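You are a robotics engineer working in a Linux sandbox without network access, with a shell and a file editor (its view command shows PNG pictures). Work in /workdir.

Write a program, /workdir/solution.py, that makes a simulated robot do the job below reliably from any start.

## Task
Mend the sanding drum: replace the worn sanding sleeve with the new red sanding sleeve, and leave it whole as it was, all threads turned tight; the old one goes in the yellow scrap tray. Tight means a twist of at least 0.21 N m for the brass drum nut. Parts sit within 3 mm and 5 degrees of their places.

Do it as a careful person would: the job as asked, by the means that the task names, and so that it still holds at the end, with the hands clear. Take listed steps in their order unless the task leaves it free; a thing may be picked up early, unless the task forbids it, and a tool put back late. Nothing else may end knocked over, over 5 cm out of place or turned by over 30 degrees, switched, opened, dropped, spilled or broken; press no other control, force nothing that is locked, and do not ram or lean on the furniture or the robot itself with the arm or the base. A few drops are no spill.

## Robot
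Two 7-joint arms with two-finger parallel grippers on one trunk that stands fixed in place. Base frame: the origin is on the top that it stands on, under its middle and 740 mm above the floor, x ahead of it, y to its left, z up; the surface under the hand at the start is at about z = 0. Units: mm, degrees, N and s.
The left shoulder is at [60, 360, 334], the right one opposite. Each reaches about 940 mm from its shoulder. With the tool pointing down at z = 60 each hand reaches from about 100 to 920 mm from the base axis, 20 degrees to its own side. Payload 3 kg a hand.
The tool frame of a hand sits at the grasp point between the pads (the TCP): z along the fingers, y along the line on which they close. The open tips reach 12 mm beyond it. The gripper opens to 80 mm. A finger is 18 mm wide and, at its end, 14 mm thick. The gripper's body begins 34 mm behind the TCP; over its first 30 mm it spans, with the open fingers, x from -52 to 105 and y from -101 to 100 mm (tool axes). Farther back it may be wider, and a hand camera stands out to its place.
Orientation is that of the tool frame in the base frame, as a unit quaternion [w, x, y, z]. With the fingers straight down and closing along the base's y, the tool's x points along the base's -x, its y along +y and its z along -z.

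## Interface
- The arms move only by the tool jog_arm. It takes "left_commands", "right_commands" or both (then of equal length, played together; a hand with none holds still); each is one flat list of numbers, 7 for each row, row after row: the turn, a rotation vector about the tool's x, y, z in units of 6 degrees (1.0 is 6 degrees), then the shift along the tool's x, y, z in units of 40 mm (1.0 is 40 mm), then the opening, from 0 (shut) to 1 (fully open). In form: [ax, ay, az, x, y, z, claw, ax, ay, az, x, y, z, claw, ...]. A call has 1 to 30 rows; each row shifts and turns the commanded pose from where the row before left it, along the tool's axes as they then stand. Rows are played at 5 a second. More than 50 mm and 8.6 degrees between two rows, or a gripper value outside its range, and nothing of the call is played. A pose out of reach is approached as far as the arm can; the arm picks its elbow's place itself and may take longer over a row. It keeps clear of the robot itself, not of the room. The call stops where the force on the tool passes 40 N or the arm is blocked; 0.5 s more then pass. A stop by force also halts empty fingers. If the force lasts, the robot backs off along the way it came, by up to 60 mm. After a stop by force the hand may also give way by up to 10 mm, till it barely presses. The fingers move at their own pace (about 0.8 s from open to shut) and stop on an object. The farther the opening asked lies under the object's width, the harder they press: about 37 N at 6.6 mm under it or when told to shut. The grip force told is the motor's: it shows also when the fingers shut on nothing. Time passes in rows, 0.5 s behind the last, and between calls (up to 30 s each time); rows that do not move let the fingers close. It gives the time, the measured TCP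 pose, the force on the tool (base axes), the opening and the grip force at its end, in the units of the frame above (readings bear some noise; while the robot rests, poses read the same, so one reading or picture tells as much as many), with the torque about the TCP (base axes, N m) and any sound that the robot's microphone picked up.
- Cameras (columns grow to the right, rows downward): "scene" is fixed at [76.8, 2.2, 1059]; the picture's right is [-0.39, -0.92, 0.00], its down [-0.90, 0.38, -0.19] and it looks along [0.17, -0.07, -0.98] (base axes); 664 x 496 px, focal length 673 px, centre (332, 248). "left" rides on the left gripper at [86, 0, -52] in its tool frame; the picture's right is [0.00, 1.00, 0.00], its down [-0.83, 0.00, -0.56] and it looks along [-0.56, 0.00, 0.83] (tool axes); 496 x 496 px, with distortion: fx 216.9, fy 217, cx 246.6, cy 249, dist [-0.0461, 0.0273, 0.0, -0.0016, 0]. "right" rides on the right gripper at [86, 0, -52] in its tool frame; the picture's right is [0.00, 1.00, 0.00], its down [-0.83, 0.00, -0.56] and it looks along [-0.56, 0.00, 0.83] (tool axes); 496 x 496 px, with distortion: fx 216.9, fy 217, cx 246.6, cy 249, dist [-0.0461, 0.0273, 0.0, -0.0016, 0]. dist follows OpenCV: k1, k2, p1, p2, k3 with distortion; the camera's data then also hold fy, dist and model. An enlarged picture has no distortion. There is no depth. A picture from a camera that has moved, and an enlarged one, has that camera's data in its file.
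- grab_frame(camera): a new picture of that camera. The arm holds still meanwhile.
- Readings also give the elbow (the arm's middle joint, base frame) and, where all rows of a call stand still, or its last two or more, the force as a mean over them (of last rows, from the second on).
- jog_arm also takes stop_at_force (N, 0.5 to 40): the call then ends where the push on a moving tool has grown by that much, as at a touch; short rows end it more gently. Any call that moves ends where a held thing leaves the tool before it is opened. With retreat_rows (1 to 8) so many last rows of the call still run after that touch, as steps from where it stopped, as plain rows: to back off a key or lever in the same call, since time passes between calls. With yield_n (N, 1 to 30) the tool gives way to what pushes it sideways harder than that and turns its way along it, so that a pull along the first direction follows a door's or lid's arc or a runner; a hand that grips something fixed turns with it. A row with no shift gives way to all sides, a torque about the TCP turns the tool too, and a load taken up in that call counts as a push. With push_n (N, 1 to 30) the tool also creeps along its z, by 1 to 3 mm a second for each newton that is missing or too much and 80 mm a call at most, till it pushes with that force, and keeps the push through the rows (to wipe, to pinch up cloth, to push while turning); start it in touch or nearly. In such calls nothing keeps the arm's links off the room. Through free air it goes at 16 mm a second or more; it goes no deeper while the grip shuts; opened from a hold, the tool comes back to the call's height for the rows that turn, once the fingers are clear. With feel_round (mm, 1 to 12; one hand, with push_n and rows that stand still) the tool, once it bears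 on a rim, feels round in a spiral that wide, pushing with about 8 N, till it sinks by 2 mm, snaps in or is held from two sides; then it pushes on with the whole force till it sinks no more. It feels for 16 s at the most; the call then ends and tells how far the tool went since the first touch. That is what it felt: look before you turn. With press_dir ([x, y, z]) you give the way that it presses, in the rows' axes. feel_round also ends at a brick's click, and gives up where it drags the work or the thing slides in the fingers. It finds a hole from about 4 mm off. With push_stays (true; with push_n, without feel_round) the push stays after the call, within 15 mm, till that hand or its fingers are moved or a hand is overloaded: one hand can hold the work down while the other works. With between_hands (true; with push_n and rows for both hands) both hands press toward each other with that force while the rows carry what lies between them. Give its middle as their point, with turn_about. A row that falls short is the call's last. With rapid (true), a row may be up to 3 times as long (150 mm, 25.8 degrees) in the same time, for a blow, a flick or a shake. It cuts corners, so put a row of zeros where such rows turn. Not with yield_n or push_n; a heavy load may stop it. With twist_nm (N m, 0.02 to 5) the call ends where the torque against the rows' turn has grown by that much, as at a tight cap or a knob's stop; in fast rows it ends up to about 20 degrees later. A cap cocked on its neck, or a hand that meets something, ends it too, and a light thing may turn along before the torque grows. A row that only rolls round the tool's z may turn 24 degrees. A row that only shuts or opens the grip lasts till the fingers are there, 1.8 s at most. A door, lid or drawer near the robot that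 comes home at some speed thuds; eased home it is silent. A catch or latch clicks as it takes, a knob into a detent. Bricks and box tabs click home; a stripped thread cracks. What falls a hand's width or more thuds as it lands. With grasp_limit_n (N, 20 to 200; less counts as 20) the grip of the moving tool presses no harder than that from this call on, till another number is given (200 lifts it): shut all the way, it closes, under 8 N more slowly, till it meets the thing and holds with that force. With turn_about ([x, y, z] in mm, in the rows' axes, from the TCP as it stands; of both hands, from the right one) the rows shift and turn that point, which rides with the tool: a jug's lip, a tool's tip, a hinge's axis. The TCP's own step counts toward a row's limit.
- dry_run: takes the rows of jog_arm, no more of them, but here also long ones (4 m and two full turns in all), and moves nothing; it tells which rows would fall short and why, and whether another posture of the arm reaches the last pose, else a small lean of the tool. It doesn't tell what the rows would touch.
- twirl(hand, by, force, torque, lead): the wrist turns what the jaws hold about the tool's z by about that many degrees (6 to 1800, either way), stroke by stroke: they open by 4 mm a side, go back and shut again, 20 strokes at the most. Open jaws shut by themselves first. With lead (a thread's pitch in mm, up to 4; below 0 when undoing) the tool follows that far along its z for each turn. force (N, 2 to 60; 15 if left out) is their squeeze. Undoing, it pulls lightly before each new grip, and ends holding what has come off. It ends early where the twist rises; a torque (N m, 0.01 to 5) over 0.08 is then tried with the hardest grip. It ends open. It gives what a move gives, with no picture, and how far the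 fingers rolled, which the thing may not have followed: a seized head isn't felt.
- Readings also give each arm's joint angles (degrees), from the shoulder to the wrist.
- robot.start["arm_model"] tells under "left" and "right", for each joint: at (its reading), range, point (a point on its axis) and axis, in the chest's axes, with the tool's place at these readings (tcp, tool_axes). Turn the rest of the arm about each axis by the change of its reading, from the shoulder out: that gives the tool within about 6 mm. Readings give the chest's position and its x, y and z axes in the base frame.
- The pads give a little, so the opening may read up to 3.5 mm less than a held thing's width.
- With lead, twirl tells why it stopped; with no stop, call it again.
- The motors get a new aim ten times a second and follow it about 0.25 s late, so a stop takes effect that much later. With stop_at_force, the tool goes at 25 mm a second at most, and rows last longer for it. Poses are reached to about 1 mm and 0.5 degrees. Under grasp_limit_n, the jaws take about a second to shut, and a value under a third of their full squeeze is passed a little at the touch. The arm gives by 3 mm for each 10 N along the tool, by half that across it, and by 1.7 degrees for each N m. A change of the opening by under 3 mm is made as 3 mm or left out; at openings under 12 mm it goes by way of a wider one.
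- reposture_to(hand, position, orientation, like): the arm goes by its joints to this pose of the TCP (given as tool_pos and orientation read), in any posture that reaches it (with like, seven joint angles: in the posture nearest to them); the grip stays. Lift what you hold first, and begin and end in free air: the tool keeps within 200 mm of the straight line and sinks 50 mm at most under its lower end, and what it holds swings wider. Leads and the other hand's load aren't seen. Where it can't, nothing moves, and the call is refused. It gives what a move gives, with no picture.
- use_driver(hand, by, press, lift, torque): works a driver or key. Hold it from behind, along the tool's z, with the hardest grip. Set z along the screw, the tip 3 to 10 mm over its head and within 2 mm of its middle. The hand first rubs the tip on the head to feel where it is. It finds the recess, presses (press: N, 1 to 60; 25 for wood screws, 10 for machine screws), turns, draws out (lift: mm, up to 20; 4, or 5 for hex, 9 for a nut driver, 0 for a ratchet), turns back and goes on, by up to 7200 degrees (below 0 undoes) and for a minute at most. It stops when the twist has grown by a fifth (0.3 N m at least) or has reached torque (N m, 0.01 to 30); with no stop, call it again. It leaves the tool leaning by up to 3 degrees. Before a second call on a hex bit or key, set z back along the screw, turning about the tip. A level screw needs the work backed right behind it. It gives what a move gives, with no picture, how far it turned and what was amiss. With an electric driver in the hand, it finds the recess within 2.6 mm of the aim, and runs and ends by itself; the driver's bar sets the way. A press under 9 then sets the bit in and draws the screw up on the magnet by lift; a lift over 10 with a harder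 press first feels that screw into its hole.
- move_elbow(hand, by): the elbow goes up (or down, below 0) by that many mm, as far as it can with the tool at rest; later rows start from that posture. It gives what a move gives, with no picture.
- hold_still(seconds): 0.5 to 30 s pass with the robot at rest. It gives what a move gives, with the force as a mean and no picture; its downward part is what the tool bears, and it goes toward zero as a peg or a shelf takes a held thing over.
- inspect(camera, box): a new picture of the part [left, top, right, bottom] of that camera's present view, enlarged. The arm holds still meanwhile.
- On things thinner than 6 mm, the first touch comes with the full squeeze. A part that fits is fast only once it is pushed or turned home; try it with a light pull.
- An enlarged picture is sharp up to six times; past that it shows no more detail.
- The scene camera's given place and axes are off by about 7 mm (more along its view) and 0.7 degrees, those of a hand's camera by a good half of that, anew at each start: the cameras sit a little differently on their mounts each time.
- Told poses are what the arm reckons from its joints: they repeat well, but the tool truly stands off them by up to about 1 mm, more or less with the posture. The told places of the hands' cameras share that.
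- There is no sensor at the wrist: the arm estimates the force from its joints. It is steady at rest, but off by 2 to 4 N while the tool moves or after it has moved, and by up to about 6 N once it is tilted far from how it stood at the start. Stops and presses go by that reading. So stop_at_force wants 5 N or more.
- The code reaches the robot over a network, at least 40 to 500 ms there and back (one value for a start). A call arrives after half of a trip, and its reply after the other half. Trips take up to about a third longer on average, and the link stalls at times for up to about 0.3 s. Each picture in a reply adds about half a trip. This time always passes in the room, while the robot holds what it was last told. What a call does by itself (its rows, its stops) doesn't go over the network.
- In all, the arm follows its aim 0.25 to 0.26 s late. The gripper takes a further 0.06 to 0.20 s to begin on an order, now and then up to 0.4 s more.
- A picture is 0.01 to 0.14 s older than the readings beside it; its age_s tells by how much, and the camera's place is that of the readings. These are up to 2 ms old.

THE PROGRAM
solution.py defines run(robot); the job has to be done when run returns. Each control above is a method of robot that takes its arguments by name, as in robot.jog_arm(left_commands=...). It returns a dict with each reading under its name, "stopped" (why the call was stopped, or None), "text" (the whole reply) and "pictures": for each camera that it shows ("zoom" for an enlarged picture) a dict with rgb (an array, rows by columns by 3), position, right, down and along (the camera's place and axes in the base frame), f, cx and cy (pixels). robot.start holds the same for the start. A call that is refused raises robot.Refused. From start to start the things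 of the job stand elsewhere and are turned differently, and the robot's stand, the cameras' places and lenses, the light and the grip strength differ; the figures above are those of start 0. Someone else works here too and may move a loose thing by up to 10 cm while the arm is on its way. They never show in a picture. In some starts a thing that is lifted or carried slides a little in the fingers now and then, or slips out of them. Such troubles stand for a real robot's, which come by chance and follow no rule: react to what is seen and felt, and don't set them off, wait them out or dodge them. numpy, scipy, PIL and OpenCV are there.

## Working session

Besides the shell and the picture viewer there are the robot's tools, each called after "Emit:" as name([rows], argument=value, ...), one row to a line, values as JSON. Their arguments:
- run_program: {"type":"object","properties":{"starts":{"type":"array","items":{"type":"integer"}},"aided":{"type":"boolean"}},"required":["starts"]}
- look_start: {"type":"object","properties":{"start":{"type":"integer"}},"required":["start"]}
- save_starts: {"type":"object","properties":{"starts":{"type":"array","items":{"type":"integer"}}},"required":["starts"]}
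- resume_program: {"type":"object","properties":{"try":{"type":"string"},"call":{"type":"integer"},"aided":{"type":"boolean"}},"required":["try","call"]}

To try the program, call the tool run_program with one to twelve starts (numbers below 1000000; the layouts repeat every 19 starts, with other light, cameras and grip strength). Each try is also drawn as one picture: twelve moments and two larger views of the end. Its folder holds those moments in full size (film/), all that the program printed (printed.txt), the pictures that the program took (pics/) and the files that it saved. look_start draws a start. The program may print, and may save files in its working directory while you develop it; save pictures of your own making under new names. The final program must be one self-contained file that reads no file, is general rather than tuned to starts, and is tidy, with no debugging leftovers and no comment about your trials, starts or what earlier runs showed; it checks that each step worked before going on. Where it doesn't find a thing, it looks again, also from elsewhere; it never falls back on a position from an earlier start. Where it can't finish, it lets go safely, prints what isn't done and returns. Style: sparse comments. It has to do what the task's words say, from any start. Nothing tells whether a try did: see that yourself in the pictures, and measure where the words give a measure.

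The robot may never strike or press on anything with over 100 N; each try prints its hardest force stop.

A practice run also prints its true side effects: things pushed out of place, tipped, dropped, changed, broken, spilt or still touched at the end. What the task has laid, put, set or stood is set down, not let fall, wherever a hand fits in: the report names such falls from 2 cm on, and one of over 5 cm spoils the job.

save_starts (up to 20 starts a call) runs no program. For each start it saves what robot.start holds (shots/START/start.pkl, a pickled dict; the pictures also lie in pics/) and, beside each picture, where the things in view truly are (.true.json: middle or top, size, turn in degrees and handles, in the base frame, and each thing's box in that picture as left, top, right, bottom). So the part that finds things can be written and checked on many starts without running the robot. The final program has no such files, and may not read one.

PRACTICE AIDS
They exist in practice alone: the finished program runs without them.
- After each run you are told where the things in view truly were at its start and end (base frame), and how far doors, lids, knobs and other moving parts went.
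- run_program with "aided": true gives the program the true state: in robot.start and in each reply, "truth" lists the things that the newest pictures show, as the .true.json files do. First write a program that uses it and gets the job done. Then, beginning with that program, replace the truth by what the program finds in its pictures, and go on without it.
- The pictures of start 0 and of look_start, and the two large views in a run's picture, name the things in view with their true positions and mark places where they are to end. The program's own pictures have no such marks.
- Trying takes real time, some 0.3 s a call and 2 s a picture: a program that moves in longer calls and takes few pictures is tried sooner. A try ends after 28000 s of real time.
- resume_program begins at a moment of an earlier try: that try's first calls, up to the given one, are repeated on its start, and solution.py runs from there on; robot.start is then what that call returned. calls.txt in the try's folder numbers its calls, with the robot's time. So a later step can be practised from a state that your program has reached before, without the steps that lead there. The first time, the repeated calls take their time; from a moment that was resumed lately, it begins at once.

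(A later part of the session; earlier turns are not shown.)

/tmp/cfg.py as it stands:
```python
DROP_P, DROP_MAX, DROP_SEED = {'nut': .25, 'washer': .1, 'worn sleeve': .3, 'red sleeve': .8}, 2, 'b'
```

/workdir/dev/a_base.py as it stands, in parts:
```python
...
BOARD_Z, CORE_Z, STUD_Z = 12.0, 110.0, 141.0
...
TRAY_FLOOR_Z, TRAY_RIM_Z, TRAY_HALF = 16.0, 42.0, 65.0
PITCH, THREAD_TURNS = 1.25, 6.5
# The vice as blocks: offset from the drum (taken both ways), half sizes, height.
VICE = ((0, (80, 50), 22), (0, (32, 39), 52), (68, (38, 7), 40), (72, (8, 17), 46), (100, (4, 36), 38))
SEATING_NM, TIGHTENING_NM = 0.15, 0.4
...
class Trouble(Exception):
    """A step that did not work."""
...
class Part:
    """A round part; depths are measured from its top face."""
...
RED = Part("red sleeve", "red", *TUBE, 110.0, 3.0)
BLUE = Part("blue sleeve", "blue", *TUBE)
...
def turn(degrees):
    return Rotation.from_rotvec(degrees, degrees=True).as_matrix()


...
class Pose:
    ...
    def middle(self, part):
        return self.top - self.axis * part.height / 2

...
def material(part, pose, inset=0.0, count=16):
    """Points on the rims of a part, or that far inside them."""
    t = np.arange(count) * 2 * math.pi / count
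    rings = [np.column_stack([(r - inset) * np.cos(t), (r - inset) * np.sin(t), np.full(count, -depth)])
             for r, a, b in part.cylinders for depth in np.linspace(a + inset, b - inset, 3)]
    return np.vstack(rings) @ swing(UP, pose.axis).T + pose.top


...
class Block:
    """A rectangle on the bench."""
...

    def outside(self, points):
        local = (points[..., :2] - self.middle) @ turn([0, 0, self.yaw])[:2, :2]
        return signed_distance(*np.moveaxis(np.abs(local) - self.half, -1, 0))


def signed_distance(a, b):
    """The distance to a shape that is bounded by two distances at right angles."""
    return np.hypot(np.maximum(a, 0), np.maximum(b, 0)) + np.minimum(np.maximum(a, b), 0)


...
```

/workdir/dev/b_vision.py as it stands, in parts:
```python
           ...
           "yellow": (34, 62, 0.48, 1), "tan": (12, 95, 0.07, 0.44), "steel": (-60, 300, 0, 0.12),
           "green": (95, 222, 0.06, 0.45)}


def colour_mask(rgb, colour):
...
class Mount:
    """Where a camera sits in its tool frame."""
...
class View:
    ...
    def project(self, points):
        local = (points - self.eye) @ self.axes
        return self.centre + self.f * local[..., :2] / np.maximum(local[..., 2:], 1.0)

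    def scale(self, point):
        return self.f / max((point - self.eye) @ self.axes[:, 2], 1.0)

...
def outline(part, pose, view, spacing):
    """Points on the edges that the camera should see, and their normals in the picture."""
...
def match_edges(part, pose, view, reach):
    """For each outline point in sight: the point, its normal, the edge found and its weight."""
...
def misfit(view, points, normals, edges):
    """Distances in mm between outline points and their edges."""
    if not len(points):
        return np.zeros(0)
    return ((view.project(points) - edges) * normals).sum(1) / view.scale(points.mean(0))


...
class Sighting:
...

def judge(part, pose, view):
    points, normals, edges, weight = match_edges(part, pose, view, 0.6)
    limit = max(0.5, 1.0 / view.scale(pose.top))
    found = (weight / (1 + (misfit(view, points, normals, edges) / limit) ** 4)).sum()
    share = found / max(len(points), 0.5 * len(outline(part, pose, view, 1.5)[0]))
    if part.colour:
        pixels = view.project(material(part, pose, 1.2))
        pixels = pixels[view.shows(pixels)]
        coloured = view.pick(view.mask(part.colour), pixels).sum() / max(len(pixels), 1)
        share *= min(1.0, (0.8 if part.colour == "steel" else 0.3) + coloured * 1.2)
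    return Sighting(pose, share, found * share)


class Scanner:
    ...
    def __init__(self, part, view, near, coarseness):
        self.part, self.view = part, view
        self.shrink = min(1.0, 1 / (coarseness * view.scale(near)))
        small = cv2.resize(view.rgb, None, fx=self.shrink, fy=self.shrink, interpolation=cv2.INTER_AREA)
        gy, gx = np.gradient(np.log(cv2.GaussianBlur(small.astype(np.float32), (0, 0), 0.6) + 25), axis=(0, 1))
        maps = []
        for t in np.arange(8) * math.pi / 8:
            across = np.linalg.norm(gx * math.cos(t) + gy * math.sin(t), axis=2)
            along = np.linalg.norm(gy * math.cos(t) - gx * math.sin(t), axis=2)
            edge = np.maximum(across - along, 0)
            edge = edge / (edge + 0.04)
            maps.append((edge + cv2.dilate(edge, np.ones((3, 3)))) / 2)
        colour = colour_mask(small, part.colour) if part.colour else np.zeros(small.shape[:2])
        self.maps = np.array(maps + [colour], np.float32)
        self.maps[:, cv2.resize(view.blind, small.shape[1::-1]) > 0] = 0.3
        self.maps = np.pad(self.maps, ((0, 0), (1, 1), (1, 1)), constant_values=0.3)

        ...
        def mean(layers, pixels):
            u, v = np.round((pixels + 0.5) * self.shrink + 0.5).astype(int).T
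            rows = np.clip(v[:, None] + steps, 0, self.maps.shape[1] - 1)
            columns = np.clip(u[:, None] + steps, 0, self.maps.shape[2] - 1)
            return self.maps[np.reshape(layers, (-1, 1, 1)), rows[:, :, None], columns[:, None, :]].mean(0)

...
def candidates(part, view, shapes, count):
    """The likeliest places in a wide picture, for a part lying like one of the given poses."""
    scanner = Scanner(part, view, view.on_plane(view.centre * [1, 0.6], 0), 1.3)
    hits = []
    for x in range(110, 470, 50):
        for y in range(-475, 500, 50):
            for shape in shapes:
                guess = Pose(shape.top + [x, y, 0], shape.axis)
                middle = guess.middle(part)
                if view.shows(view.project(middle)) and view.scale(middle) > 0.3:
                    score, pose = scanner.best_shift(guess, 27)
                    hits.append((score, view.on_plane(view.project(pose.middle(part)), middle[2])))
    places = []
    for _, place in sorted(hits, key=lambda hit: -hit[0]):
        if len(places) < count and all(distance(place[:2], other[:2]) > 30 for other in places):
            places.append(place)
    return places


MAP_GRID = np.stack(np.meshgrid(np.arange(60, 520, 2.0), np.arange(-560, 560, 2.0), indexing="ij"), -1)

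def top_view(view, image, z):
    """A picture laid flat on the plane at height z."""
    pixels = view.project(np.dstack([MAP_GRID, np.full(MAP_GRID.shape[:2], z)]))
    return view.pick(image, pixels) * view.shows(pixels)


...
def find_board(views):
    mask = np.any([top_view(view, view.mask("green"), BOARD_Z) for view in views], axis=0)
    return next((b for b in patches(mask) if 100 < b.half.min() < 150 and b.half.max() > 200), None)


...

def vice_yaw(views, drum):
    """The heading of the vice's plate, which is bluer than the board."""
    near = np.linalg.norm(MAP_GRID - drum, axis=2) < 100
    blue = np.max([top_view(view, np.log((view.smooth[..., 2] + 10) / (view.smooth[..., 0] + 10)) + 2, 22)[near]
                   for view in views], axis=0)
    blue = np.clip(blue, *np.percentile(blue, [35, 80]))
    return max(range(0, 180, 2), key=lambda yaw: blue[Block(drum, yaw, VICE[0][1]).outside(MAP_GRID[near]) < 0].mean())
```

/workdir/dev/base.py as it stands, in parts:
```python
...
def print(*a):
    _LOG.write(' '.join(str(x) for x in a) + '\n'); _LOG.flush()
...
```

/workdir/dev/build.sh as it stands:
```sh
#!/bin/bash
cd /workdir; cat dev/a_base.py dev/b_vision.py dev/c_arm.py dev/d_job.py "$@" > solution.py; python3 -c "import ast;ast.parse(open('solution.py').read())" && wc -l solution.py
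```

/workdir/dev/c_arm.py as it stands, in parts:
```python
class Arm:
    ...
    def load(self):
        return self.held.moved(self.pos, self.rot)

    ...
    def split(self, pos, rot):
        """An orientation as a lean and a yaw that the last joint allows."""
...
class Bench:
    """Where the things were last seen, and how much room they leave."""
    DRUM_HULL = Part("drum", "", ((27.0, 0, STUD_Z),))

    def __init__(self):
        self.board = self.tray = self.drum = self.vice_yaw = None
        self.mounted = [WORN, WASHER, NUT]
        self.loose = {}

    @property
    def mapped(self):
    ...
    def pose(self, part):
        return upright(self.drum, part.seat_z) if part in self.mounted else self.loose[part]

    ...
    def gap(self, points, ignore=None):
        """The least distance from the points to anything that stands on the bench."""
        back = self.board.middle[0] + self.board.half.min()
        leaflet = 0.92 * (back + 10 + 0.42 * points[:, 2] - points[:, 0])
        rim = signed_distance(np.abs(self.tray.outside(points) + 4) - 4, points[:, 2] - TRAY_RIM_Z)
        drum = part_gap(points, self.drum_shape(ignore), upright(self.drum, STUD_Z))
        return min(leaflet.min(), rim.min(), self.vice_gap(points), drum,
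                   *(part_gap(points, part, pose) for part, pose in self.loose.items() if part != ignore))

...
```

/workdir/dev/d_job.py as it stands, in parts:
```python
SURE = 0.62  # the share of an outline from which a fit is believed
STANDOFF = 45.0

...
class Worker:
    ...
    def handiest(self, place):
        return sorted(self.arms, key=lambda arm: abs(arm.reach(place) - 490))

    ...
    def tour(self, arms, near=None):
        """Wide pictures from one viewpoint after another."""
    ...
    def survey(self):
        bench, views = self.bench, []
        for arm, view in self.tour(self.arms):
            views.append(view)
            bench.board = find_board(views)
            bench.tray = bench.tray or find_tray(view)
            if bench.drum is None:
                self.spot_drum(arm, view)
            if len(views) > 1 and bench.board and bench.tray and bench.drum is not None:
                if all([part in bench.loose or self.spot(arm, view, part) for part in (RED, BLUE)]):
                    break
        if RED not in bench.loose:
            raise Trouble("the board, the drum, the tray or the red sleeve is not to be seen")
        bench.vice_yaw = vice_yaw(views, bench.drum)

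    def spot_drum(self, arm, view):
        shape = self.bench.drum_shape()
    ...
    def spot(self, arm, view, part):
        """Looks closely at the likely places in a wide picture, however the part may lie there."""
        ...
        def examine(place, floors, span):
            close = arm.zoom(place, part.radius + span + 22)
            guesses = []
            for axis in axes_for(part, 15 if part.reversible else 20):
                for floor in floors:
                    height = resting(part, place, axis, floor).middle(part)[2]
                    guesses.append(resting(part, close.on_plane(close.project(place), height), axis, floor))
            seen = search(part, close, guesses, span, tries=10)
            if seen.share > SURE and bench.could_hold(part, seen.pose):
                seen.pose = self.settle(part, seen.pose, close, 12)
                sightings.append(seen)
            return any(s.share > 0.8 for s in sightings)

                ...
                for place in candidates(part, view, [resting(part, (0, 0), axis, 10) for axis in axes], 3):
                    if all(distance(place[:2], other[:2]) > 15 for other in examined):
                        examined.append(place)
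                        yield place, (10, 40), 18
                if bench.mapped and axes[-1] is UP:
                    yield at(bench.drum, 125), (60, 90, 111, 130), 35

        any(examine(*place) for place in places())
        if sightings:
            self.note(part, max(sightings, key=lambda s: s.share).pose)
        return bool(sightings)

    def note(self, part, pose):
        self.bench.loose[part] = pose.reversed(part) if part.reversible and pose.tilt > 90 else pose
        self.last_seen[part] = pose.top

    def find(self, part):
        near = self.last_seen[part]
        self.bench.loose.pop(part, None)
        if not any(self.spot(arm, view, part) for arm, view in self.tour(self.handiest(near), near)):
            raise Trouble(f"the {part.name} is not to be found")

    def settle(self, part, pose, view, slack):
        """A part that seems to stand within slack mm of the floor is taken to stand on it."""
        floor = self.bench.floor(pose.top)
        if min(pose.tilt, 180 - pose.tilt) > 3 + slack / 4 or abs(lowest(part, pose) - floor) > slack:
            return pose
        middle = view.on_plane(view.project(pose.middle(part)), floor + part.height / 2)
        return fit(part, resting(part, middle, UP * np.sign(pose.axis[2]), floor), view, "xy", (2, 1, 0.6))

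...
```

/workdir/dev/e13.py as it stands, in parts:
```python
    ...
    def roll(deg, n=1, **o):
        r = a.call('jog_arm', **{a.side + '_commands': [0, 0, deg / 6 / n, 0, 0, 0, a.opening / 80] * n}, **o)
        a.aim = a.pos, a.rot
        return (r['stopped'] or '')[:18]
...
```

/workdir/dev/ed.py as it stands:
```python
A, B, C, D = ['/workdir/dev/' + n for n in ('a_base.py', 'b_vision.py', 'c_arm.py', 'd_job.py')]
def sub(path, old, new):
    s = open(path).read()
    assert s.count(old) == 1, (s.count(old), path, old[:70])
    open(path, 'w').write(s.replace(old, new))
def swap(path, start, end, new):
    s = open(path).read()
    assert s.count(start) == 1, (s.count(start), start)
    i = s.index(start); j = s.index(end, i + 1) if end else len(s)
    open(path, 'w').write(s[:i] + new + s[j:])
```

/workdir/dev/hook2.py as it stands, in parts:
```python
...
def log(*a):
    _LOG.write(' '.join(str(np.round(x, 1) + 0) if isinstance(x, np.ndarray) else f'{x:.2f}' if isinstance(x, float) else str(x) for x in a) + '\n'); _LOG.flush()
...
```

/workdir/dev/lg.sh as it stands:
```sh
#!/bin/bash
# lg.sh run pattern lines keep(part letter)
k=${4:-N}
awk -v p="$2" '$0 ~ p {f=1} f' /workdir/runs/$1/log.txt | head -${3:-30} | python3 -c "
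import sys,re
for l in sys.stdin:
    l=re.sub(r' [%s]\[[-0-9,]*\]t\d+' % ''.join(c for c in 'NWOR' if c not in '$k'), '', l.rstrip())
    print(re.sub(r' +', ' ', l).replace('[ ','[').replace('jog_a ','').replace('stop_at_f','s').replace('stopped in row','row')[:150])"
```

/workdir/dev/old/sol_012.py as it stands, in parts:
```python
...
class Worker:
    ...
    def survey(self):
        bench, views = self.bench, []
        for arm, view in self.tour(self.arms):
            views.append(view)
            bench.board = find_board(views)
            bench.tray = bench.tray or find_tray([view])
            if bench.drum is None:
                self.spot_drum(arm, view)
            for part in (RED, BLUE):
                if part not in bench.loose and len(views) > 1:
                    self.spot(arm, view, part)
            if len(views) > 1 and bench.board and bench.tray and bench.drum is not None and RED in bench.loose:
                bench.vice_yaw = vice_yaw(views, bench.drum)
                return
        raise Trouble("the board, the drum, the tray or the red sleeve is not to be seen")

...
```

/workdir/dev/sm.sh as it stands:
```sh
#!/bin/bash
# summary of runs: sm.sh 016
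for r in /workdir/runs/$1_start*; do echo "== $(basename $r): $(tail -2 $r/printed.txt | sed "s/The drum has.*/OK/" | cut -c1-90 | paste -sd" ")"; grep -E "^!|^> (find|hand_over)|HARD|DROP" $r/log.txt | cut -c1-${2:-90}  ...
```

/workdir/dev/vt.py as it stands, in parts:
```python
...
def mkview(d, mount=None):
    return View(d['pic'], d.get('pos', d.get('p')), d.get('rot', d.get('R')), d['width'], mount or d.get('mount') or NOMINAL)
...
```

View /workdir/pics/a.png

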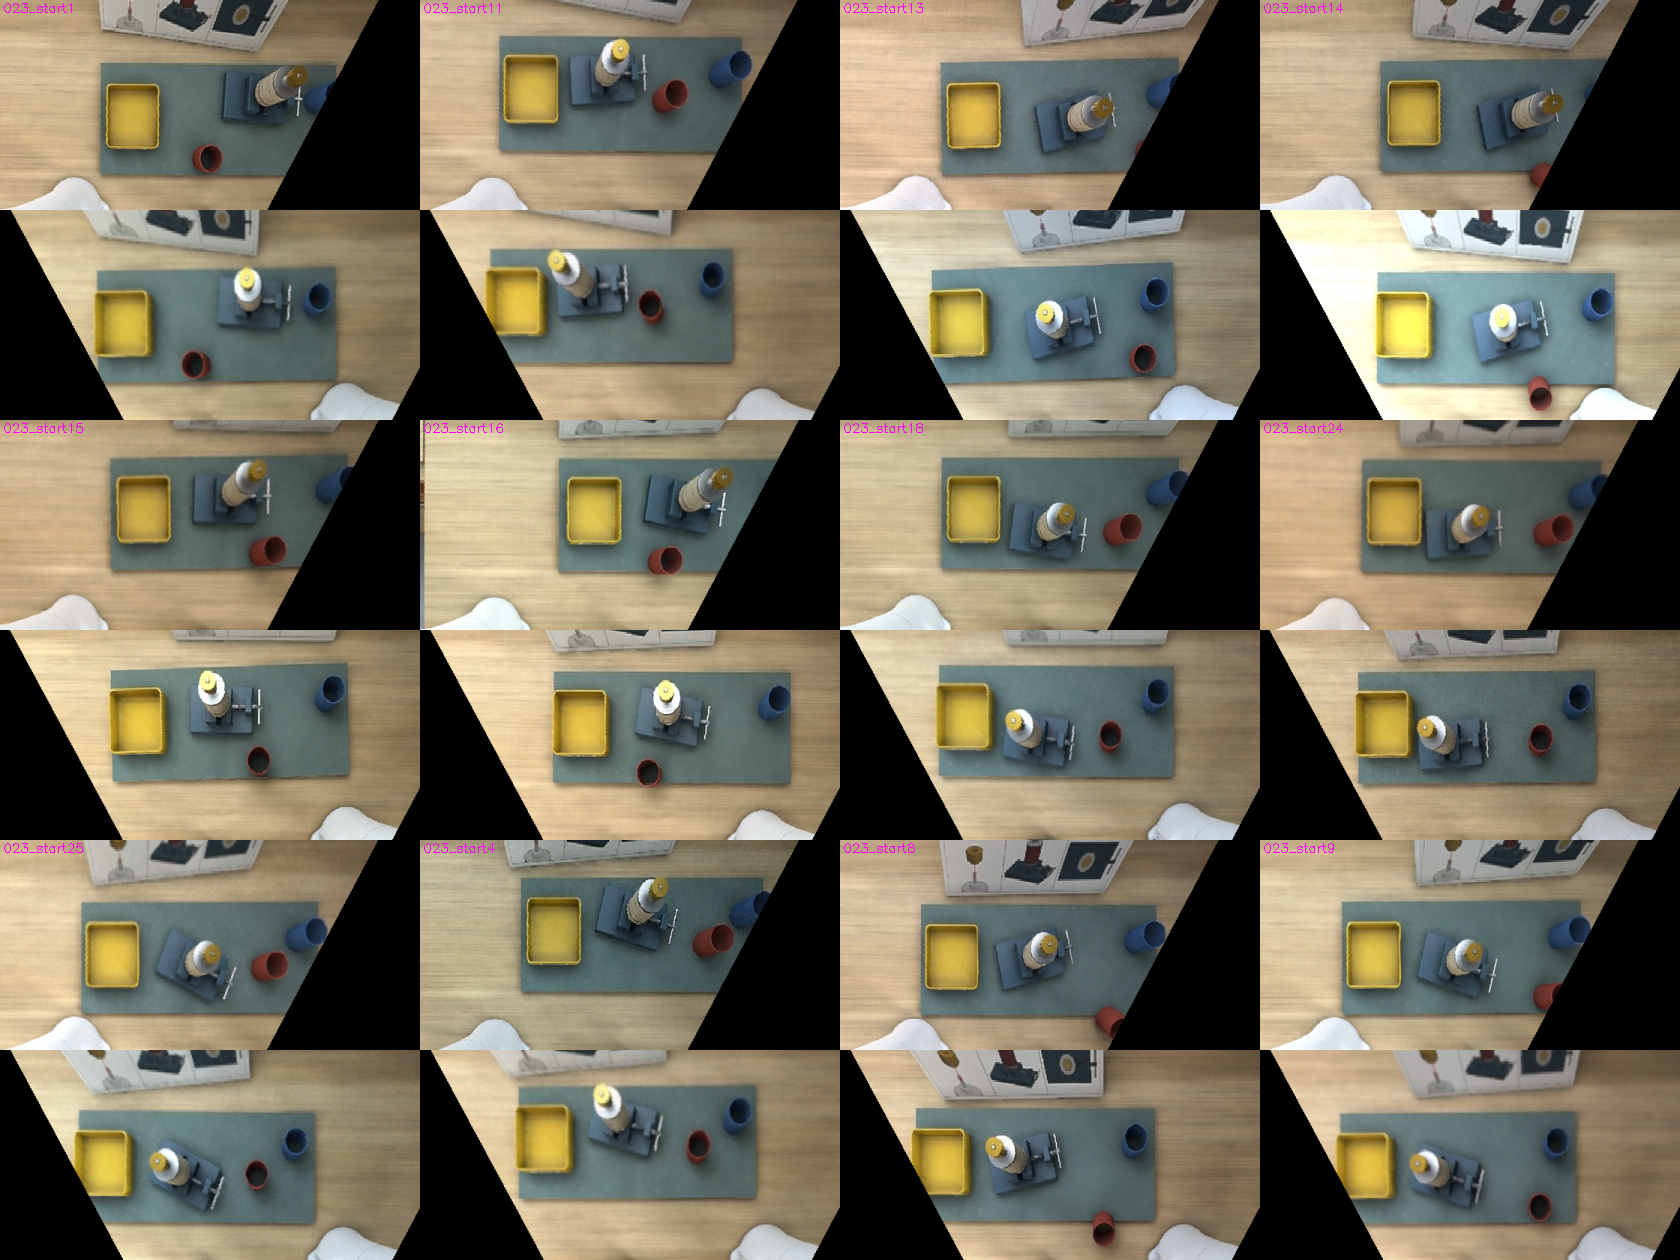

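```bash
cd /workdir; cat > /tmp/e.py <<'E'
exec(open('/workdir/dev/ed.py').read())
swap(B, 'def judge(', '    if part.colour:\n        pixels = view.project(material(part, pose, 1.2))', '''def judge(part, pose, view):
    """How well a picture bears a pose out, by edges of every direction and by colour."""
    points, normals, edges, weight = match_edges(part, pose, view, 0.6)
    limit = max(0.5, 1.0 / view.scale(pose.top))
    found = weight / (1 + (misfit(view, points, normals, edges) / limit) ** 4)
    share = found.sum() / max(len(points), 0.5 * len(outline(part, pose, view, 1.5)[0]))
    facing = (normals @ [np.cos(DIRECTIONS), np.sin(DIRECTIONS)]) ** 4
    share = min(share, 0.2 + (found @ facing / (facing.sum(0) + 1e-9)).min())
''')
sub(B, 'return Sighting(pose, share, found * share)', 'return Sighting(pose, share, found.sum() * share)')
sub(B, 'for t in np.arange(8) * math.pi / 8:', 'for t in DIRECTIONS:')
sub(B, '''           "green": (95, 222, 0.06, 0.45)}
''', '''           "green": (95, 222, 0.06, 0.45)}
DIRECTIONS = np.arange(8) * math.pi / 8
''')
sub(B, 'for x in range(110, 470, 50):', 'for x in range(110, 520, 50):')
sub(B, 'np.arange(60, 520, 2.0)', 'np.arange(60, 560, 2.0)')
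swap(B, 'def vice_yaw(', None, '''def blueness(views, z, combine):
    maps = [top_view(view, np.log((view.smooth[..., 2] + 10) / (view.smooth[..., 0] + 10)), z) for view in views]
    return combine(maps, axis=0)


def vice_yaw(views, drum):
    """The heading of the vice's plate, which is bluer than the board."""
    near = np.linalg.norm(MAP_GRID - drum, axis=2) < 100
    blue = blueness(views, 22, np.max)[near]
    blue = np.clip(blue, *np.percentile(blue, [35, 80]))
    return max(range(0, 180, 2), key=lambda yaw: blue[Block(drum, yaw, VICE[0][1]).outside(MAP_GRID[near]) < 0].mean())


def find_leaflet(views, board):
    """The foot of the leaflet, where wood gives way to paper behind the board; if unsure, all that side."""
    blue = blueness(views, 0, np.min)
    step = np.roll(blue, -2, 0) - np.roll(blue, 2, 0)
    back = board.middle[0] + board.half.min()
    row, column = np.indices(step.shape)
    best, foot = 0.12, Block(np.array([back + 18, 0]), 0, np.array([0, 1000]))
    for yaw in range(-12, 13):
        rows = row - math.tan(math.radians(yaw)) * MAP_GRID[..., 1] / 2
        places = np.dstack([MAP_GRID[0, 0, 0] + 2 * rows, MAP_GRID[..., 1]])
        sheared = ndimage.map_coordinates(step, [rows, column], order=1)
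        score = ndimage.uniform_filter1d(sheared, LEAFLET_WIDTH // 2, mode="constant")
        score *= np.abs(places[..., 0] - back - 65) < 45
        if score.max() > best:
            best, foot = score.max(), Block(places.reshape(-1, 2)[score.argmax()], yaw, np.array([0, LEAFLET_WIDTH / 2]))
    return foot


''')
sub(A, 'PITCH, THREAD_TURNS = 1.25, 6.5\n', 'PITCH, THREAD_TURNS = 1.25, 6.5\nLEAFLET_WIDTH, LEAFLET_LEAN = 420, 0.42\n')
sub(A, '''    def outside(self, points):
        local = (points[..., :2] - self.middle) @ turn([0, 0, self.yaw])[:2, :2]
        return signed_distance(*np.moveaxis(np.abs(local) - self.half, -1, 0))
''', '''    def local(self, points):
        return (points[..., :2] - self.middle) @ turn([0, 0, self.yaw])[:2, :2]

    def outside(self, points):
        return signed_distance(*np.moveaxis(np.abs(self.local(points)) - self.half, -1, 0))
''')
sub(C, '''        back = self.board.middle[0] + self.board.half.min()
        leaflet = 0.92 * (back + 10 + 0.42 * points[:, 2] - points[:, 0])
''', '''        behind_foot, along = self.leaflet.local(points).T
        before_face = (LEAFLET_LEAN * points[:, 2] - behind_foot) / math.hypot(1, LEAFLET_LEAN)
        leaflet = signed_distance(before_face - 8, np.abs(along) - self.leaflet.half[1] - 20)
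''')
sub(C, 'self.board = self.tray = self.drum = self.vice_yaw = None', 'self.board = self.tray = self.leaflet = self.drum = self.vice_yaw = None')
sub(C, 'DRUM_HULL = Part("drum", "", ((27.0, 0, STUD_Z),))', 'DRUM_HULL = Part("drum", "", ((15.0, 0, 26), (27.0, 26, STUD_Z)))')
sub(D, '''                if all([part in bench.loose or self.spot(arm, view, part) for part in (RED, BLUE)]):
                    break
''', '''                for part in (RED, BLUE):
                    if part not in bench.loose:
                        self.note_best(part, self.spot(arm, view, part))
                if RED in bench.loose and BLUE in bench.loose:
                    break
''')
sub(D, '''        bench.vice_yaw = vice_yaw(views, bench.drum)

''', '''        bench.leaflet = find_leaflet(views, bench.board)
        bench.vice_yaw = vice_yaw(views, bench.drum)

''')
sub(D, 'return any(s.share > 0.8 for s in sightings)', 'return any(s.share > CERTAIN for s in sightings)')
sub(D, '''        if sightings:
            self.note(part, max(sightings, key=lambda s: s.share).pose)
        return bool(sightings)
''', '''        return sightings
''')
swap(D, '    def find(self', '    def settle(self', '''    def note_best(self, part, sightings):
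        if sightings:
            self.note(part, max(sightings, key=lambda s: s.share).pose)

    def find(self, part):
        near, sightings = self.last_seen[part], []
        self.bench.loose.pop(part, None)
        for arm, view in self.tour(self.handiest(near), near):
            sightings += self.spot(arm, view, part)
            if any(s.share > CERTAIN for s in sightings):
                break
        if not sightings:
            raise Trouble(f"the {part.name} is not to be found")
        self.note_best(part, sightings)

''')
sub(D, 'SURE = 0.62  # the share of an outline from which a fit is believed\n', 'SURE, CERTAIN = 0.62, 0.78  # shares of an outline from which a fit is believed, and ends a search\n')
E
python3 /tmp/e.py; cat > /tmp/lf.py <<'E'
exec(open('/workdir/dev/vt.py').read())
import glob, time
for r in sorted(glob.glob('/workdir/runs/023_*') + glob.glob('/workdir/runs/016_*')):
    run = r.split('/')[-1]; D = load(run)
    w = [d for d in D if d['tag'].startswith('wide<tour')][:2]
    V = [mkview(d, Mount(*d['eye']) if d['eye'] else None) for d in w]
    b = find_board(V); t0 = time.time(); f = find_leaflet(V, b)
    T = D[-1]['truth']; t = T['sanding drum leaflet']; yaw = t['yaw'] + 90
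    foot = np.array(t['centre'][:2]) - 96.5 * turn([0, 0, yaw])[:2, 0]
    dy = (vice_yaw(V, np.array(T['sanding drum']['centre'][:2]) - 10 * turn([0,0,T['sanding drum']['yaw']])[:2,0]) - T['sanding drum']['yaw'] + 90) % 180 - 90
    print(run, f.middle - foot, f.yaw - yaw, f.half[1], 'vice', dy, round(time.time() - t0, 1))
E
python3 /tmp/lf.py
```

```text
016_start0 [ 1.62 -6.24] 0.0 210.0 vice 2.0 0.2
016_start20 [ 3.85 -0.76] 0.0 210.0 vice 2.0 0.2
016_start21 [5.43 1.9 ] -1.0 210.0 vice -1.0 0.2
016_start22 [ 5.81 -2.41] 0.0 210.0 vice 1.0 0.2
016_start23 [ 1.57 -2.27] 0.0 210.0 vice 2.0 0.2
016_start24 [-2.56 -5.63] -2.0 210.0 vice -3.0 0.2
016_start25 [-1.62 -0.59] 0.0 210.0 vice 0.0 0.2
016_start30 [6.49 5.57] 0.0 210.0 vice -1.0 0.2
016_start32 [  4.32 -12.91] 0.0 210.0 vice 2.0 0.2
016_start34 [ 2.49 -7.68] 1.0 210.0 vice 2.0 0.2
016_start36 [-0.96 -4.95] 0.0 210.0 vice 0.0 0.2
016_start7 [ 4.02 -2.73] -1.0 210.0 vice 0.0 0.2
023_start1 [ 4.4  -0.76] 1.0 210.0 vice 2.0 0.2
023_start11 [8.77 9.57] -1.0 210.0 vice -2.0 0.2
023_start13 [-4.61 -8.91] -1.0 210.0 vice 1.0 0.2
023_start14 [ 2.94 -6.41] 1.0 210.0 vice 1.0 0.2
023_start15 [ 2.49 -7.68] 1.0 210.0 vice -1.0 0.2
023_start16 [-1.93  2.37] 0.0 210.0 vice 0.0 0.2
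023_start18 [ 5.5 -4. ] 0.0 210.0 vice 0.0 0.2
023_start24 [-2.56 -5.63] -2.0 210.0 vice -4.0 0.2
023_start25 [ 0.38 -0.59] 0.0 210.0 vice 0.0 0.2
023_start4 [5.15 3.73] 0.0 210.0 vice -1.0 0.2
023_start8 [6.3  3.68] 0.0 210.0 vice 3.0 0.2
023_start9 [1.83 0.05] 0.0 210.0 vice -1.0 0.2
```

```bash
cd /workdir; cat > /tmp/e.py <<'E'
exec(open('/workdir/dev/ed.py').read())
sub(C, 'before_face - 8,', 'before_face - 12,')
sub(B, 'back + 18, 0', 'back + 22, 0')
E
python3 /tmp/e.py; dev/build.sh dev/hook2.py /tmp/cfg.py dev/hook_drop.py
```

```text
1592 solution.py
```

Emit:
run_program(starts=[9,18,24,11,4,17,5,6], aided=true)

```text
start 9: the program ran to its end; ended at 568 s after 206 calls; force stops 0; side effects: none; picture: runs/024_start9/film.png
truly, at the start (base frame, mm): sanding drum middle [240.0, 45.0, 77.0], turned -105.0 degrees; new red sanding sleeve middle [176.0, -184.0, 37.0], turned 21.0 degrees; drum washer middle [243.0, 55.0, 117.0], turned -105.0 degrees; brass drum nut middle [243.0, 55.0, 131.0], turned -105.0 degrees; worn sanding sleeve middle [243.0, 55.0, 85.0], turned -105.0 degrees; yellow scrap tray top [259.0, 252.0, 16.0], turned -90.0 degrees; sanding drum leaflet middle [524.0, -61.0, 133.0], turned -87.0 degrees; yellow scrap tray middle [259.0, 252.0, 27.0], turned -90.0 degrees
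truly, at the end (base frame, mm): sanding drum middle [240.0, 45.0, 77.0], turned -105.0 degrees; new red sanding sleeve middle [176.0, -184.0, 37.0], turned 21.0 degrees; drum washer middle [312.0, -110.0, 18.0], turned -105.0 degrees; brass drum nut middle [291.0, -19.0, 21.0], turned 41.0 degrees; worn sanding sleeve middle [708.0, 267.0, 27.0], turned 15.0 degrees; yellow scrap tray top [259.0, 252.0, 16.0], turned -90.0 degrees; blue sanding sleeve middle [302.0, -223.0, 37.0], turned -90.0 degrees; sanding drum leaflet middle [524.0, -61.0, 133.0], turned -87.0 degrees; yellow scrap tray middle [259.0, 252.0, 27.0], turned -90.0 degrees
Stopped: the right arm was held up on its way. Not done: put the worn sleeve in the tray, fit the red sleeve, fit the washer, fit and tighten the nut, check the work.

start 18: the program ran to its end; ended at 798 s after 400 calls; force stops 0; side effects: none; picture: runs/024_start18/film.png
truly, at the start (base frame, mm): sanding drum middle [268.0, 19.0, 77.0], turned -98.0 degrees; new red sanding sleeve middle [268.0, -159.0, 37.0], turned -177.0 degrees; drum washer middle [269.0, 30.0, 117.0], turned -98.0 degrees; brass drum nut middle [269.0, 30.0, 131.0], turned -98.0 degrees; worn sanding sleeve middle [269.0, 30.0, 85.0], turned -98.0 degrees; yellow scrap tray top [310.0, 205.0, 16.0], turned -90.0 degrees; sanding drum leaflet middle [577.0, -96.0, 133.0], turned -90.0 degrees; blue sanding sleeve middle [350.0, -270.0, 37.0], turned -90.0 degrees
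truly, at the end (base frame, mm): sanding drum middle [268.0, 28.0, 77.0], turned -96.0 degrees; new red sanding sleeve middle [269.0, 39.0, 85.0], turned -174.0 degrees; drum washer middle [269.0, 38.0, 117.0], turned -156.0 degrees; brass drum nut middle [270.0, 39.0, 131.0], turned 48.0 degrees; worn sanding sleeve middle [311.0, 205.0, 41.0], turned -57.0 degrees; yellow scrap tray top [310.0, 205.0, 16.0], turned -90.0 degrees; blue sanding sleeve middle [350.0, -270.0, 37.0], turned -90.0 degrees; sanding drum leaflet middle [577.0, -96.0, 133.0], turned -90.0 degrees; yellow scrap tray middle [310.0, 205.0, 27.0], turned -90.0 degrees
The drum has its red sleeve, the nut is tight and the worn sleeve is in the tray.

start 24: the program ran to its end; ended at 668 s after 300 calls; force stops 0; side effects: none; picture: runs/024_start24/film.png
truly, at the start (base frame, mm): sanding drum middle [272.0, 34.0, 77.0], turned -87.0 degrees; new red sanding sleeve middle [273.0, -181.0, 37.0], turned -56.0 degrees; drum washer middle [271.0, 45.0, 117.0], turned -87.0 degrees; brass drum nut middle [271.0, 45.0, 131.0], turned -87.0 degrees; worn sanding sleeve middle [271.0, 45.0, 85.0], turned -87.0 degrees; yellow scrap tray top [310.0, 205.0, 16.0], turned -90.0 degrees; sanding drum leaflet middle [563.0, -17.0, 133.0], turned -88.0 degrees; yellow scrap tray middle [310.0, 205.0, 27.0], turned -90.0 degrees
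truly, at the end (base frame, mm): sanding drum middle [272.0, 34.0, 77.0], turned -86.0 degrees; new red sanding sleeve middle [271.0, 45.0, 85.0], turned -16.0 degrees; drum washer middle [270.0, 44.0, 117.0], turned -17.0 degrees; brass drum nut middle [458.0, 37.0, 15.0], turned 64.0 degrees; worn sanding sleeve middle [309.0, 205.0, 41.0], turned -50.0 degrees; yellow scrap tray top [310.0, 205.0, 16.0], turned -90.0 degrees; blue sanding sleeve middle [350.0, -270.0, 37.0], turned -90.0 degrees; yellow scrap tray middle [310.0, 205.0, 27.0], turned -90.0 degrees
Stopped: no hand can get at the nut. Not done: fit and tighten the nut, check the work.

start 11: the program ran to its end; ended at 895 s after 338 calls; force stops 0; side effects: none; picture: runs/024_start11/film.png
truly, at the start (base frame, mm): sanding drum middle [337.0, 69.0, 77.0], turned -86.0 degrees; drum washer middle [337.0, 80.0, 117.0], turned -86.0 degrees; brass drum nut middle [337.0, 80.0, 131.0], turned -86.0 degrees; worn sanding sleeve middle [337.0, 80.0, 85.0], turned -86.0 degrees; yellow scrap tray top [310.0, 255.0, 16.0], turned -90.0 degrees; sanding drum leaflet middle [588.0, 73.0, 133.0], turned -98.0 degrees; blue sanding sleeve middle [350.0, -220.0, 37.0], turned -90.0 degrees; sanding drum board middle [310.0, 30.0, 6.0], turned -90.0 degrees
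truly, at the end (base frame, mm): sanding drum middle [337.0, 69.0, 77.0], turned -86.0 degrees; new red sanding sleeve middle [337.0, 80.0, 85.0], turned 8.0 degrees; drum washer middle [337.0, 80.0, 117.0], turned 37.0 degrees; brass drum nut middle [337.0, 80.0, 131.0], turned 171.0 degrees; worn sanding sleeve middle [310.0, 254.0, 41.0], turned -28.0 degrees; yellow scrap tray top [310.0, 255.0, 16.0], turned -90.0 degrees; blue sanding sleeve middle [350.0, -220.0, 37.0], turned -90.0 degrees; yellow scrap tray middle [310.0, 255.0, 27.0], turned -90.0 degrees; sanding drum leaflet middle [588.0, 73.0, 133.0], turned -98.0 degrees
The drum has its red sleeve, the nut is tight and the worn sleeve is in the tray.

start 4: the program ran to its end; ended at 886 s after 300 calls; force stops 0; side effects: none; picture: runs/024_start4/film.png
truly, at the start (base frame, mm): sanding drum middle [339.0, 1.0, 77.0], turned -105.0 degrees; new red sanding sleeve middle [289.0, -176.0, 37.0], turned 132.0 degrees; drum washer middle [342.0, 12.0, 117.0], turned -105.0 degrees; brass drum nut middle [342.0, 12.0, 131.0], turned -105.0 degrees; worn sanding sleeve middle [342.0, 12.0, 85.0], turned -105.0 degrees; yellow scrap tray top [310.0, 205.0, 16.0], turned -90.0 degrees; sanding drum leaflet middle [567.0, 119.0, 133.0], turned -86.0 degrees; blue sanding sleeve middle [350.0, -270.0, 37.0], turned -90.0 degrees
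truly, at the end (base frame, mm): sanding drum middle [338.0, 1.0, 77.0], turned -103.0 degrees; new red sanding sleeve middle [340.0, 12.0, 85.0], turned 127.0 degrees; drum washer middle [340.0, 11.0, 117.0], turned -55.0 degrees; brass drum nut middle [341.0, 12.0, 131.0], turned -151.0 degrees; worn sanding sleeve middle [310.0, 205.0, 41.0], turned -63.0 degrees; yellow scrap tray top [310.0, 205.0, 16.0], turned -90.0 degrees; blue sanding sleeve middle [350.0, -270.0, 37.0], turned -90.0 degrees; sanding drum leaflet middle [567.0, 119.0, 133.0], turned -86.0 degrees; yellow scrap tray middle [310.0, 205.0, 27.0], turned -90.0 degrees
The drum has its red sleeve, the nut is tight and the worn sleeve is in the tray.

start 17: the program ran to its end; ended at 731 s after 405 calls; force stops 0; side effects: none; picture: runs/024_start17/film.png
truly, at the start (base frame, mm): sanding drum middle [326.0, -40.0, 77.0], turned -69.0 degrees; new red sanding sleeve middle [177.0, -243.0, 34.0], turned -20.0 degrees; drum washer middle [322.0, -29.0, 117.0], turned -69.0 degrees; brass drum nut middle [322.0, -29.0, 131.0], turned -69.0 degrees; worn sanding sleeve middle [322.0, -29.0, 85.0], turned -69.0 degrees; yellow scrap tray top [310.0, 205.0, 16.0], turned -90.0 degrees; blue sanding sleeve middle [350.0, -270.0, 37.0], turned -90.0 degrees; sanding drum leaflet middle [565.0, -60.0, 133.0], turned -87.0 degrees
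truly, at the end (base frame, mm): sanding drum middle [326.0, -39.0, 77.0], turned -69.0 degrees; new red sanding sleeve middle [322.0, -28.0, 85.0], turned -29.0 degrees; drum washer middle [321.0, -29.0, 117.0], turned -40.0 degrees; brass drum nut middle [322.0, -29.0, 131.0], turned -33.0 degrees; worn sanding sleeve middle [309.0, 205.0, 41.0], turned -18.0 degrees; blue sanding sleeve middle [350.0, -270.0, 37.0], turned -90.0 degrees; yellow scrap tray middle [310.0, 205.0, 27.0], turned -90.0 degrees; sanding drum leaflet middle [565.0, -60.0, 133.0], turned -87.0 degrees
The drum has its red sleeve, the nut is tight and the worn sleeve is in the tray.

start 5: the program ran to its end; ended at 756 s after 244 calls; force stops 0; side effects: none; picture: runs/024_start5/film.png
truly, at the start (base frame, mm): sanding drum middle [272.0, 34.0, 77.0], turned -87.0 degrees; new red sanding sleeve middle [273.0, -181.0, 37.0], turned -56.0 degrees; drum washer middle [271.0, 45.0, 117.0], turned -87.0 degrees; brass drum nut middle [271.0, 45.0, 131.0], turned -87.0 degrees; worn sanding sleeve middle [271.0, 45.0, 85.0], turned -87.0 degrees; yellow scrap tray top [310.0, 205.0, 16.0], turned -90.0 degrees; sanding drum leaflet middle [563.0, -17.0, 133.0], turned -88.0 degrees
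truly, at the end (base frame, mm): sanding drum middle [272.0, 34.0, 77.0], turned -87.0 degrees; new red sanding sleeve middle [271.0, 45.0, 85.0], turned -56.0 degrees; drum washer middle [271.0, 45.0, 117.0], turned 115.0 degrees; brass drum nut middle [271.0, 45.0, 131.0], turned 178.0 degrees; worn sanding sleeve middle [310.0, 205.0, 41.0], turned -51.0 degrees; yellow scrap tray top [310.0, 205.0, 16.0], turned -90.0 degrees; blue sanding sleeve middle [350.0, -270.0, 37.0], turned -90.0 degrees; yellow scrap tray middle [310.0, 205.0, 27.0], turned -90.0 degrees
The drum has its red sleeve, the nut is tight and the worn sleeve is in the tray.

start 6: the program ran to its end; ended at 726 s after 247 calls; force stops 0; side effects: none; picture: runs/024_start6/film.png
truly, at the start (base frame, mm): sanding drum middle [236.0, 44.0, 77.0], turned -114.0 degrees; new red sanding sleeve middle [236.0, -129.0, 37.0], turned 110.0 degrees; drum washer middle [241.0, 54.0, 117.0], turned -114.0 degrees; brass drum nut middle [241.0, 54.0, 131.0], turned -114.0 degrees; worn sanding sleeve middle [241.0, 54.0, 85.0], turned -114.0 degrees; yellow scrap tray top [260.0, 255.0, 16.0], turned -90.0 degrees; sanding drum leaflet middle [533.0, 109.0, 133.0], turned -85.0 degrees; yellow scrap tray middle [260.0, 255.0, 27.0], turned -90.0 degrees
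truly, at the end (base frame, mm): sanding drum middle [237.0, 44.0, 77.0], turned -114.0 degrees; new red sanding sleeve middle [241.0, 54.0, 85.0], turned 110.0 degrees; drum washer middle [240.0, 55.0, 117.0], turned 154.0 degrees; brass drum nut middle [241.0, 54.0, 131.0], turned -117.0 degrees; worn sanding sleeve middle [261.0, 254.0, 41.0], turned -84.0 degrees; yellow scrap tray top [260.0, 255.0, 16.0], turned -90.0 degrees; sanding drum leaflet middle [533.0, 109.0, 133.0], turned -85.0 degrees; blue sanding sleeve middle [300.0, -220.0, 37.0], turned -90.0 degrees; yellow scrap tray middle [260.0, 255.0, 27.0], turned -90.0 degrees
The drum has its red sleeve, the nut is tight and the worn sleeve is in the tray.
```

```bash
cd /workdir; dev/sm.sh 024 100 800
```

```text
== 024_start11: OK
 DROP worn sleeve at [310. 254. 126.]; ! set_down Slipped the worn sleeve slipped out of the fingers; > find worn sleeve; DROP red sleeve at [310. -24. 130.]; ! line_up Slipped the red sleeve slipped out of the fingers; > find red sleeve; ! line_up Trouble the red sleeve cannot be brought over the drum; HARD stops so far: 1; 
== 024_start17: OK
 DROP red sleeve at [ 207. -189. 128.]; ! line_up Slipped the red sleeve slipped out of the fingers; > find red sleeve; 
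== 024_start18: OK
 DROP nut at [281. 13. 176.]; ! set_down Slipped the nut slipped out of the fingers; > find nut; DROP worn sleeve at [270. 29. 161.]; ! look_at_tray Slipped the worn sleeve slipped out of the fingers; > find worn sleeve; > hand_over left; HARD stops so far: 1; HARD stops so far: 2; HARD stops so far: 3; HARD stops so far: 4; ! hand_over Trouble the nut could not be passed to the other hand; ! set_down Trouble there is no room to set the nut down; > hand_over left; 
== 024_start24: Stopped: no hand can get at the nut. Not done: fit and tighten the nut, check the work.
 DROP nut at [293. 9. 176.]; ! set_down Slipped the nut slipped out of the fingers; > find nut; DROP red sleeve at [272. -48. 151.]; ! line_up Slipped the red sleeve slipped out of the fingers; > find red sleeve; ! line_up Trouble the red sleeve cannot be brought over the drum; ! set_down Slipped the red sleeve slipped out of the fingers; > find red sleeve; ! plan_grasp Trouble no hand can get at the nut; ! plan_grasp Trouble no hand can get at the nut; ! plan_grasp Trouble no hand can get at the nut; ! transfer Trouble no hand can get at the nut; 
== 024_start4: OK
! lift Slipped the nut slipped out of the fingers; > find nut; DROP worn sleeve at [312. 177. 127.]; ! look_at_tray Slipped the worn sleeve slipped out of the fingers; > find worn sleeve; DROP red sleeve at [ 310. -101. 130.]; ! line_up Slipped the red sleeve slipped out of the fingers; > find red sleeve; ! lift Slipped the washer slipped out of the fingers; > find washer; 
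== 024_start5: OK
 DROP washer at [343. -18. 121.]; ! line_up Slipped the washer slipped out of the fingers; > find washer; DROP nut at [ 366. -109. 71.]; ! line_up Slipped the nut slipped out of the fingers; > find nut; 
== 024_start6: OK
 DROP worn sleeve at [241. 55. 187.]; ! look_at_tray Slipped the worn sleeve slipped out of the fingers; > find worn sleeve; DROP red sleeve at [ 235. -130. 104.]; ! line_up Slipped the red sleeve slipped out of the fingers; > find red sleeve; 
== 024_start9: Stopped: the right arm was held up on its way. Not done: put the worn sleeve in the tray, 
 DROP nut at [292. -24. 159.]; ! set_down Slipped the nut slipped out of the fingers; > find nut; DROP worn sleeve at [253. 178. 127.]; ! look_at_tray Slipped the worn sleeve slipped out of the fingers; > find worn sleeve; ! find Trouble the right arm was held up on its way; > find worn sleeve; ! find Trouble the right arm was held up on its way; > find worn sleeve; ! find Trouble the right arm was held up on its way; ! transfer Trouble the right arm was held up on its way; 
```

```bash
cd /workdir; dev/lg.sh 024_start9 "> find worn" 60 O | grep -v "examine.*share 0.[0-5]" | head -18; echo; grep -B8 -A3 "cannot be brought" runs/024_start24/log.txt | sed -e 's/ [WON]\[[-0-9,]*\]t[0-9]*//g' -e 's/  */ /g' | cut -c1-150;  grep -B12 "cannot be brought" runs/024_start24/log.txt | grep PLAN; echo; grep -B12 -A3 "cannot be brought" runs/024_start11/log.txt | sed -e 's/ [WON]\[[-0-9,]*\]t[0-9]*//g' -e 's/  */ /g' | cut -c1-150; grep -B4 -A3 HARD runs/024_start11/log.txt | sed -e 's/ [WON]\[[-0-9,]*\]t[0-9]*//g' -e 's/  */ /g' | cut -c1-190
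```

```text
> find worn sleeve n 79 dry 21
 @379 r p [258.3 249.7 300.6] F [0.6 -0.1 -0.5] w 80.00 ff 0.00 O[708,267,27]t90
 @396 r p [258.7 249.8 299.7] F [0.2 0.2 -1.5] w 80.00 ff 0.00 O[708,267,27]t90
 @418 r p [302.7 -2.3 230.2] F [-0.3 -0.8 -2.5] w 80.00 ff 0.00 O[708,267,27]t90
 @422 r p [258.5 250.4 300.1] F [0.1 -1.1 -1.1] w 80.00 ff 0.10 O[708,267,27]t90
 @439 r p [252.2 -130.6 399.5] F [2.4 1. -1.8] w 80.00 ff 0.00 O[708,267,27]t90
! find Trouble the right arm was held up on its way
> find worn sleeve n 108 dry 27
 @444 r p [259.3 250.1 297.6] F [0.5 -0.9 -0.7] w 80.00 ff 0.00 O[708,267,27]t90
 @459 r p [258.7 251.2 300.4] F [-0.2 0.2 0.1] w 80.00 ff 0.00 O[708,267,27]t90
 @481 r p [303.3 -1.2 230.5] F [0.8 -0.1 -0.6] w 80.00 ff 0.00 O[708,267,27]t90
 @486 r p [257.5 251.1 299.6] F [-0.7 -0.4 -1.2] w 80.00 ff 0.00 O[708,267,27]t90
 @502 r p [253.2 -129. 401.4] F [0. 1.4 -0.8] w 80.00 ff 0.10 O[708,267,27]t90
! find Trouble the right arm was held up on its way
> find worn sleeve n 136 dry 33
 @507 r p [261.1 250.6 299.4] F [0.8 -0.5 -1.5] w 80.00 ff 0.10 O[708,267,27]t90

 S 44 look_at_drum drum share 0.54 top [271.2 44.9 142.1] tilt 0.00
 @502 l jog_a p [270.8 45. 300.8] F [ 1.1 -0.5 0.9] w 50.80 ff 11.40 R[273,57,287]t44 
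 S 46 spot_drum drum share 0.73 top [271.3 44.9 140.9] tilt 0.00
 @508 l jog_a p [270.8 45.6 206.3] F [ 2. -0.1 0.8] w 50.80 ff 11.10 R[271,45,188]t0 
 S 47 check_grip red sleeve share 1.00 top [270.8 44.4 212.7] tilt 0.30 err [-0.4 -0.6 -0.3] truetilt 0
 S 48 look_at_drum drum share 0.55 top [271.2 44.7 142.1] tilt 0.00
 @513 l jog_a p [270.4 45. 299.9] F [ 0.4 -1.5 0.3] w 50.80 ff 10.80 R[273,58,286]t44 
 S 50 spot_drum drum share 0.73 top [271.2 45.1 140.3] tilt 0.00
! line_up Trouble the red sleeve cannot be brought over the drum
> set_down left n 137 dry 36
 S 51 check_grip red sleeve share 0.99 top [269.8 40.1 303.7] tilt 43.90 err [ 0. 0.2 -0.3] truetilt 44
 @563 l jog_a p [ 238.6 -192.1 121.5] F [3. 3. 2.2] w 49.40 ff 0.10 R[250,-152,37]t0 stopped in row 17 (left hand): the held thing left the tool; the 

 @490 l jog_a p [336.7 80. 300.6] F [-0.8 -3.9 0.1] w 51.10 ff 7.50 R[337,93,286]t45 
 S 49 spot_drum drum share 0.76 top [338.2 78.5 139. ] tilt 0.00
 @494 l jog_a p [338.3 79.6 208.4] F [ 0.8 -0.9 1.1] w 51.10 ff 7.60 R[338,79,188]t1 
 S 50 check_grip red sleeve share 0.99 top [338.4 77.9 213.3] tilt 0.30 err [ 0.3 -1.1 -0.7] truetilt 1
 S 51 look_at_drum drum share 0.57 top [337.3 79.2 142.1] tilt 0.00
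 @498 l jog_a p [337.7 78.7 300.8] F [ 1.8 -1.2 -1.8] w 51.10 ff 7.20 R[338,92,286]t45 
 S 53 spot_drum drum share 0.77 top [337.5 79.6 139.7] tilt 0.00
 @503 l jog_a p [337.7 81. 207.8] F [ 0.8 -2. 0.2] w 51.10 ff 7.90 R[337,80,188]t1 
 S 54 check_grip red sleeve share 0.99 top [337.8 79.3 212.8] tilt 0.40 err [ 0.7 -0.7 -0.2] truetilt 1
 S 55 look_at_drum drum share 0.54 top [337.2 79.8 142.1] tilt 0.00
 @507 l jog_a p [336.6 79.6 300.6] F [-0.5 -1.4 -0.1] w 51.10 ff 7.60 R[337,93,286]t45 
 S 57 spot_drum drum share 0.77 top [336.9 80. 140.6] tilt 0.00
! line_up Trouble the red sleeve cannot be brought over the drum
> set_down left n 153 dry 51
 S 58 check_grip red sleeve share 0.99 top [336.6 75. 303. ] tilt 45.80 err [-0.1 -0.1 0.6] truetilt 45
 @514 l jog_a p [229.6 -37.1 96.4] F [-0.9 -1.2 -0.9] w 51.10 ff 7.20 R[239,-20,95]t89 
 @634 r jog_a p [335.6 80. 184.6] F [ 2.3 -0.4 0. ] w 42.00 ff 0.10 R[337,80,85]t0 
 S 77 look washer share 0.84 top [337.1 80.2 122.6] tilt 0.50 err [ 0.1 0.2 -0.4] truetilt 0
> transfer nut n 207 dry 74
> plan_grasp nut n 207 dry 74
 HARD stops so far: 1
 @639 r jog_a p [ 401.6 -144.2 294.2] F [ 2.2 -0.5 0.5] w 42.00 ff 0.00 R[337,80,85]t0 the right forearm leant on something, up to 87 N|hardest press of base, trunk or arm so fa
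 @640 r jog_a stop_at_f=15 p [ 402. -143.3 295. ] F [ 1.5 -1.7 1.1] w 42.00 ff 0.00 R[337,80,85]t0 hardest press of base, trunk or arm so far: 82 N
 @642 r repos position=[470.0, -360.0, 400.0] orientati=[0.0, 0.0, 1.0, 0.0] p [ 469.9 -360.2 399.9] F [ 0.7 0.6 -0.1] w 42.00 ff 0.10 R[337,80,85]t0 hardest press of base, trunk or arm so f
```

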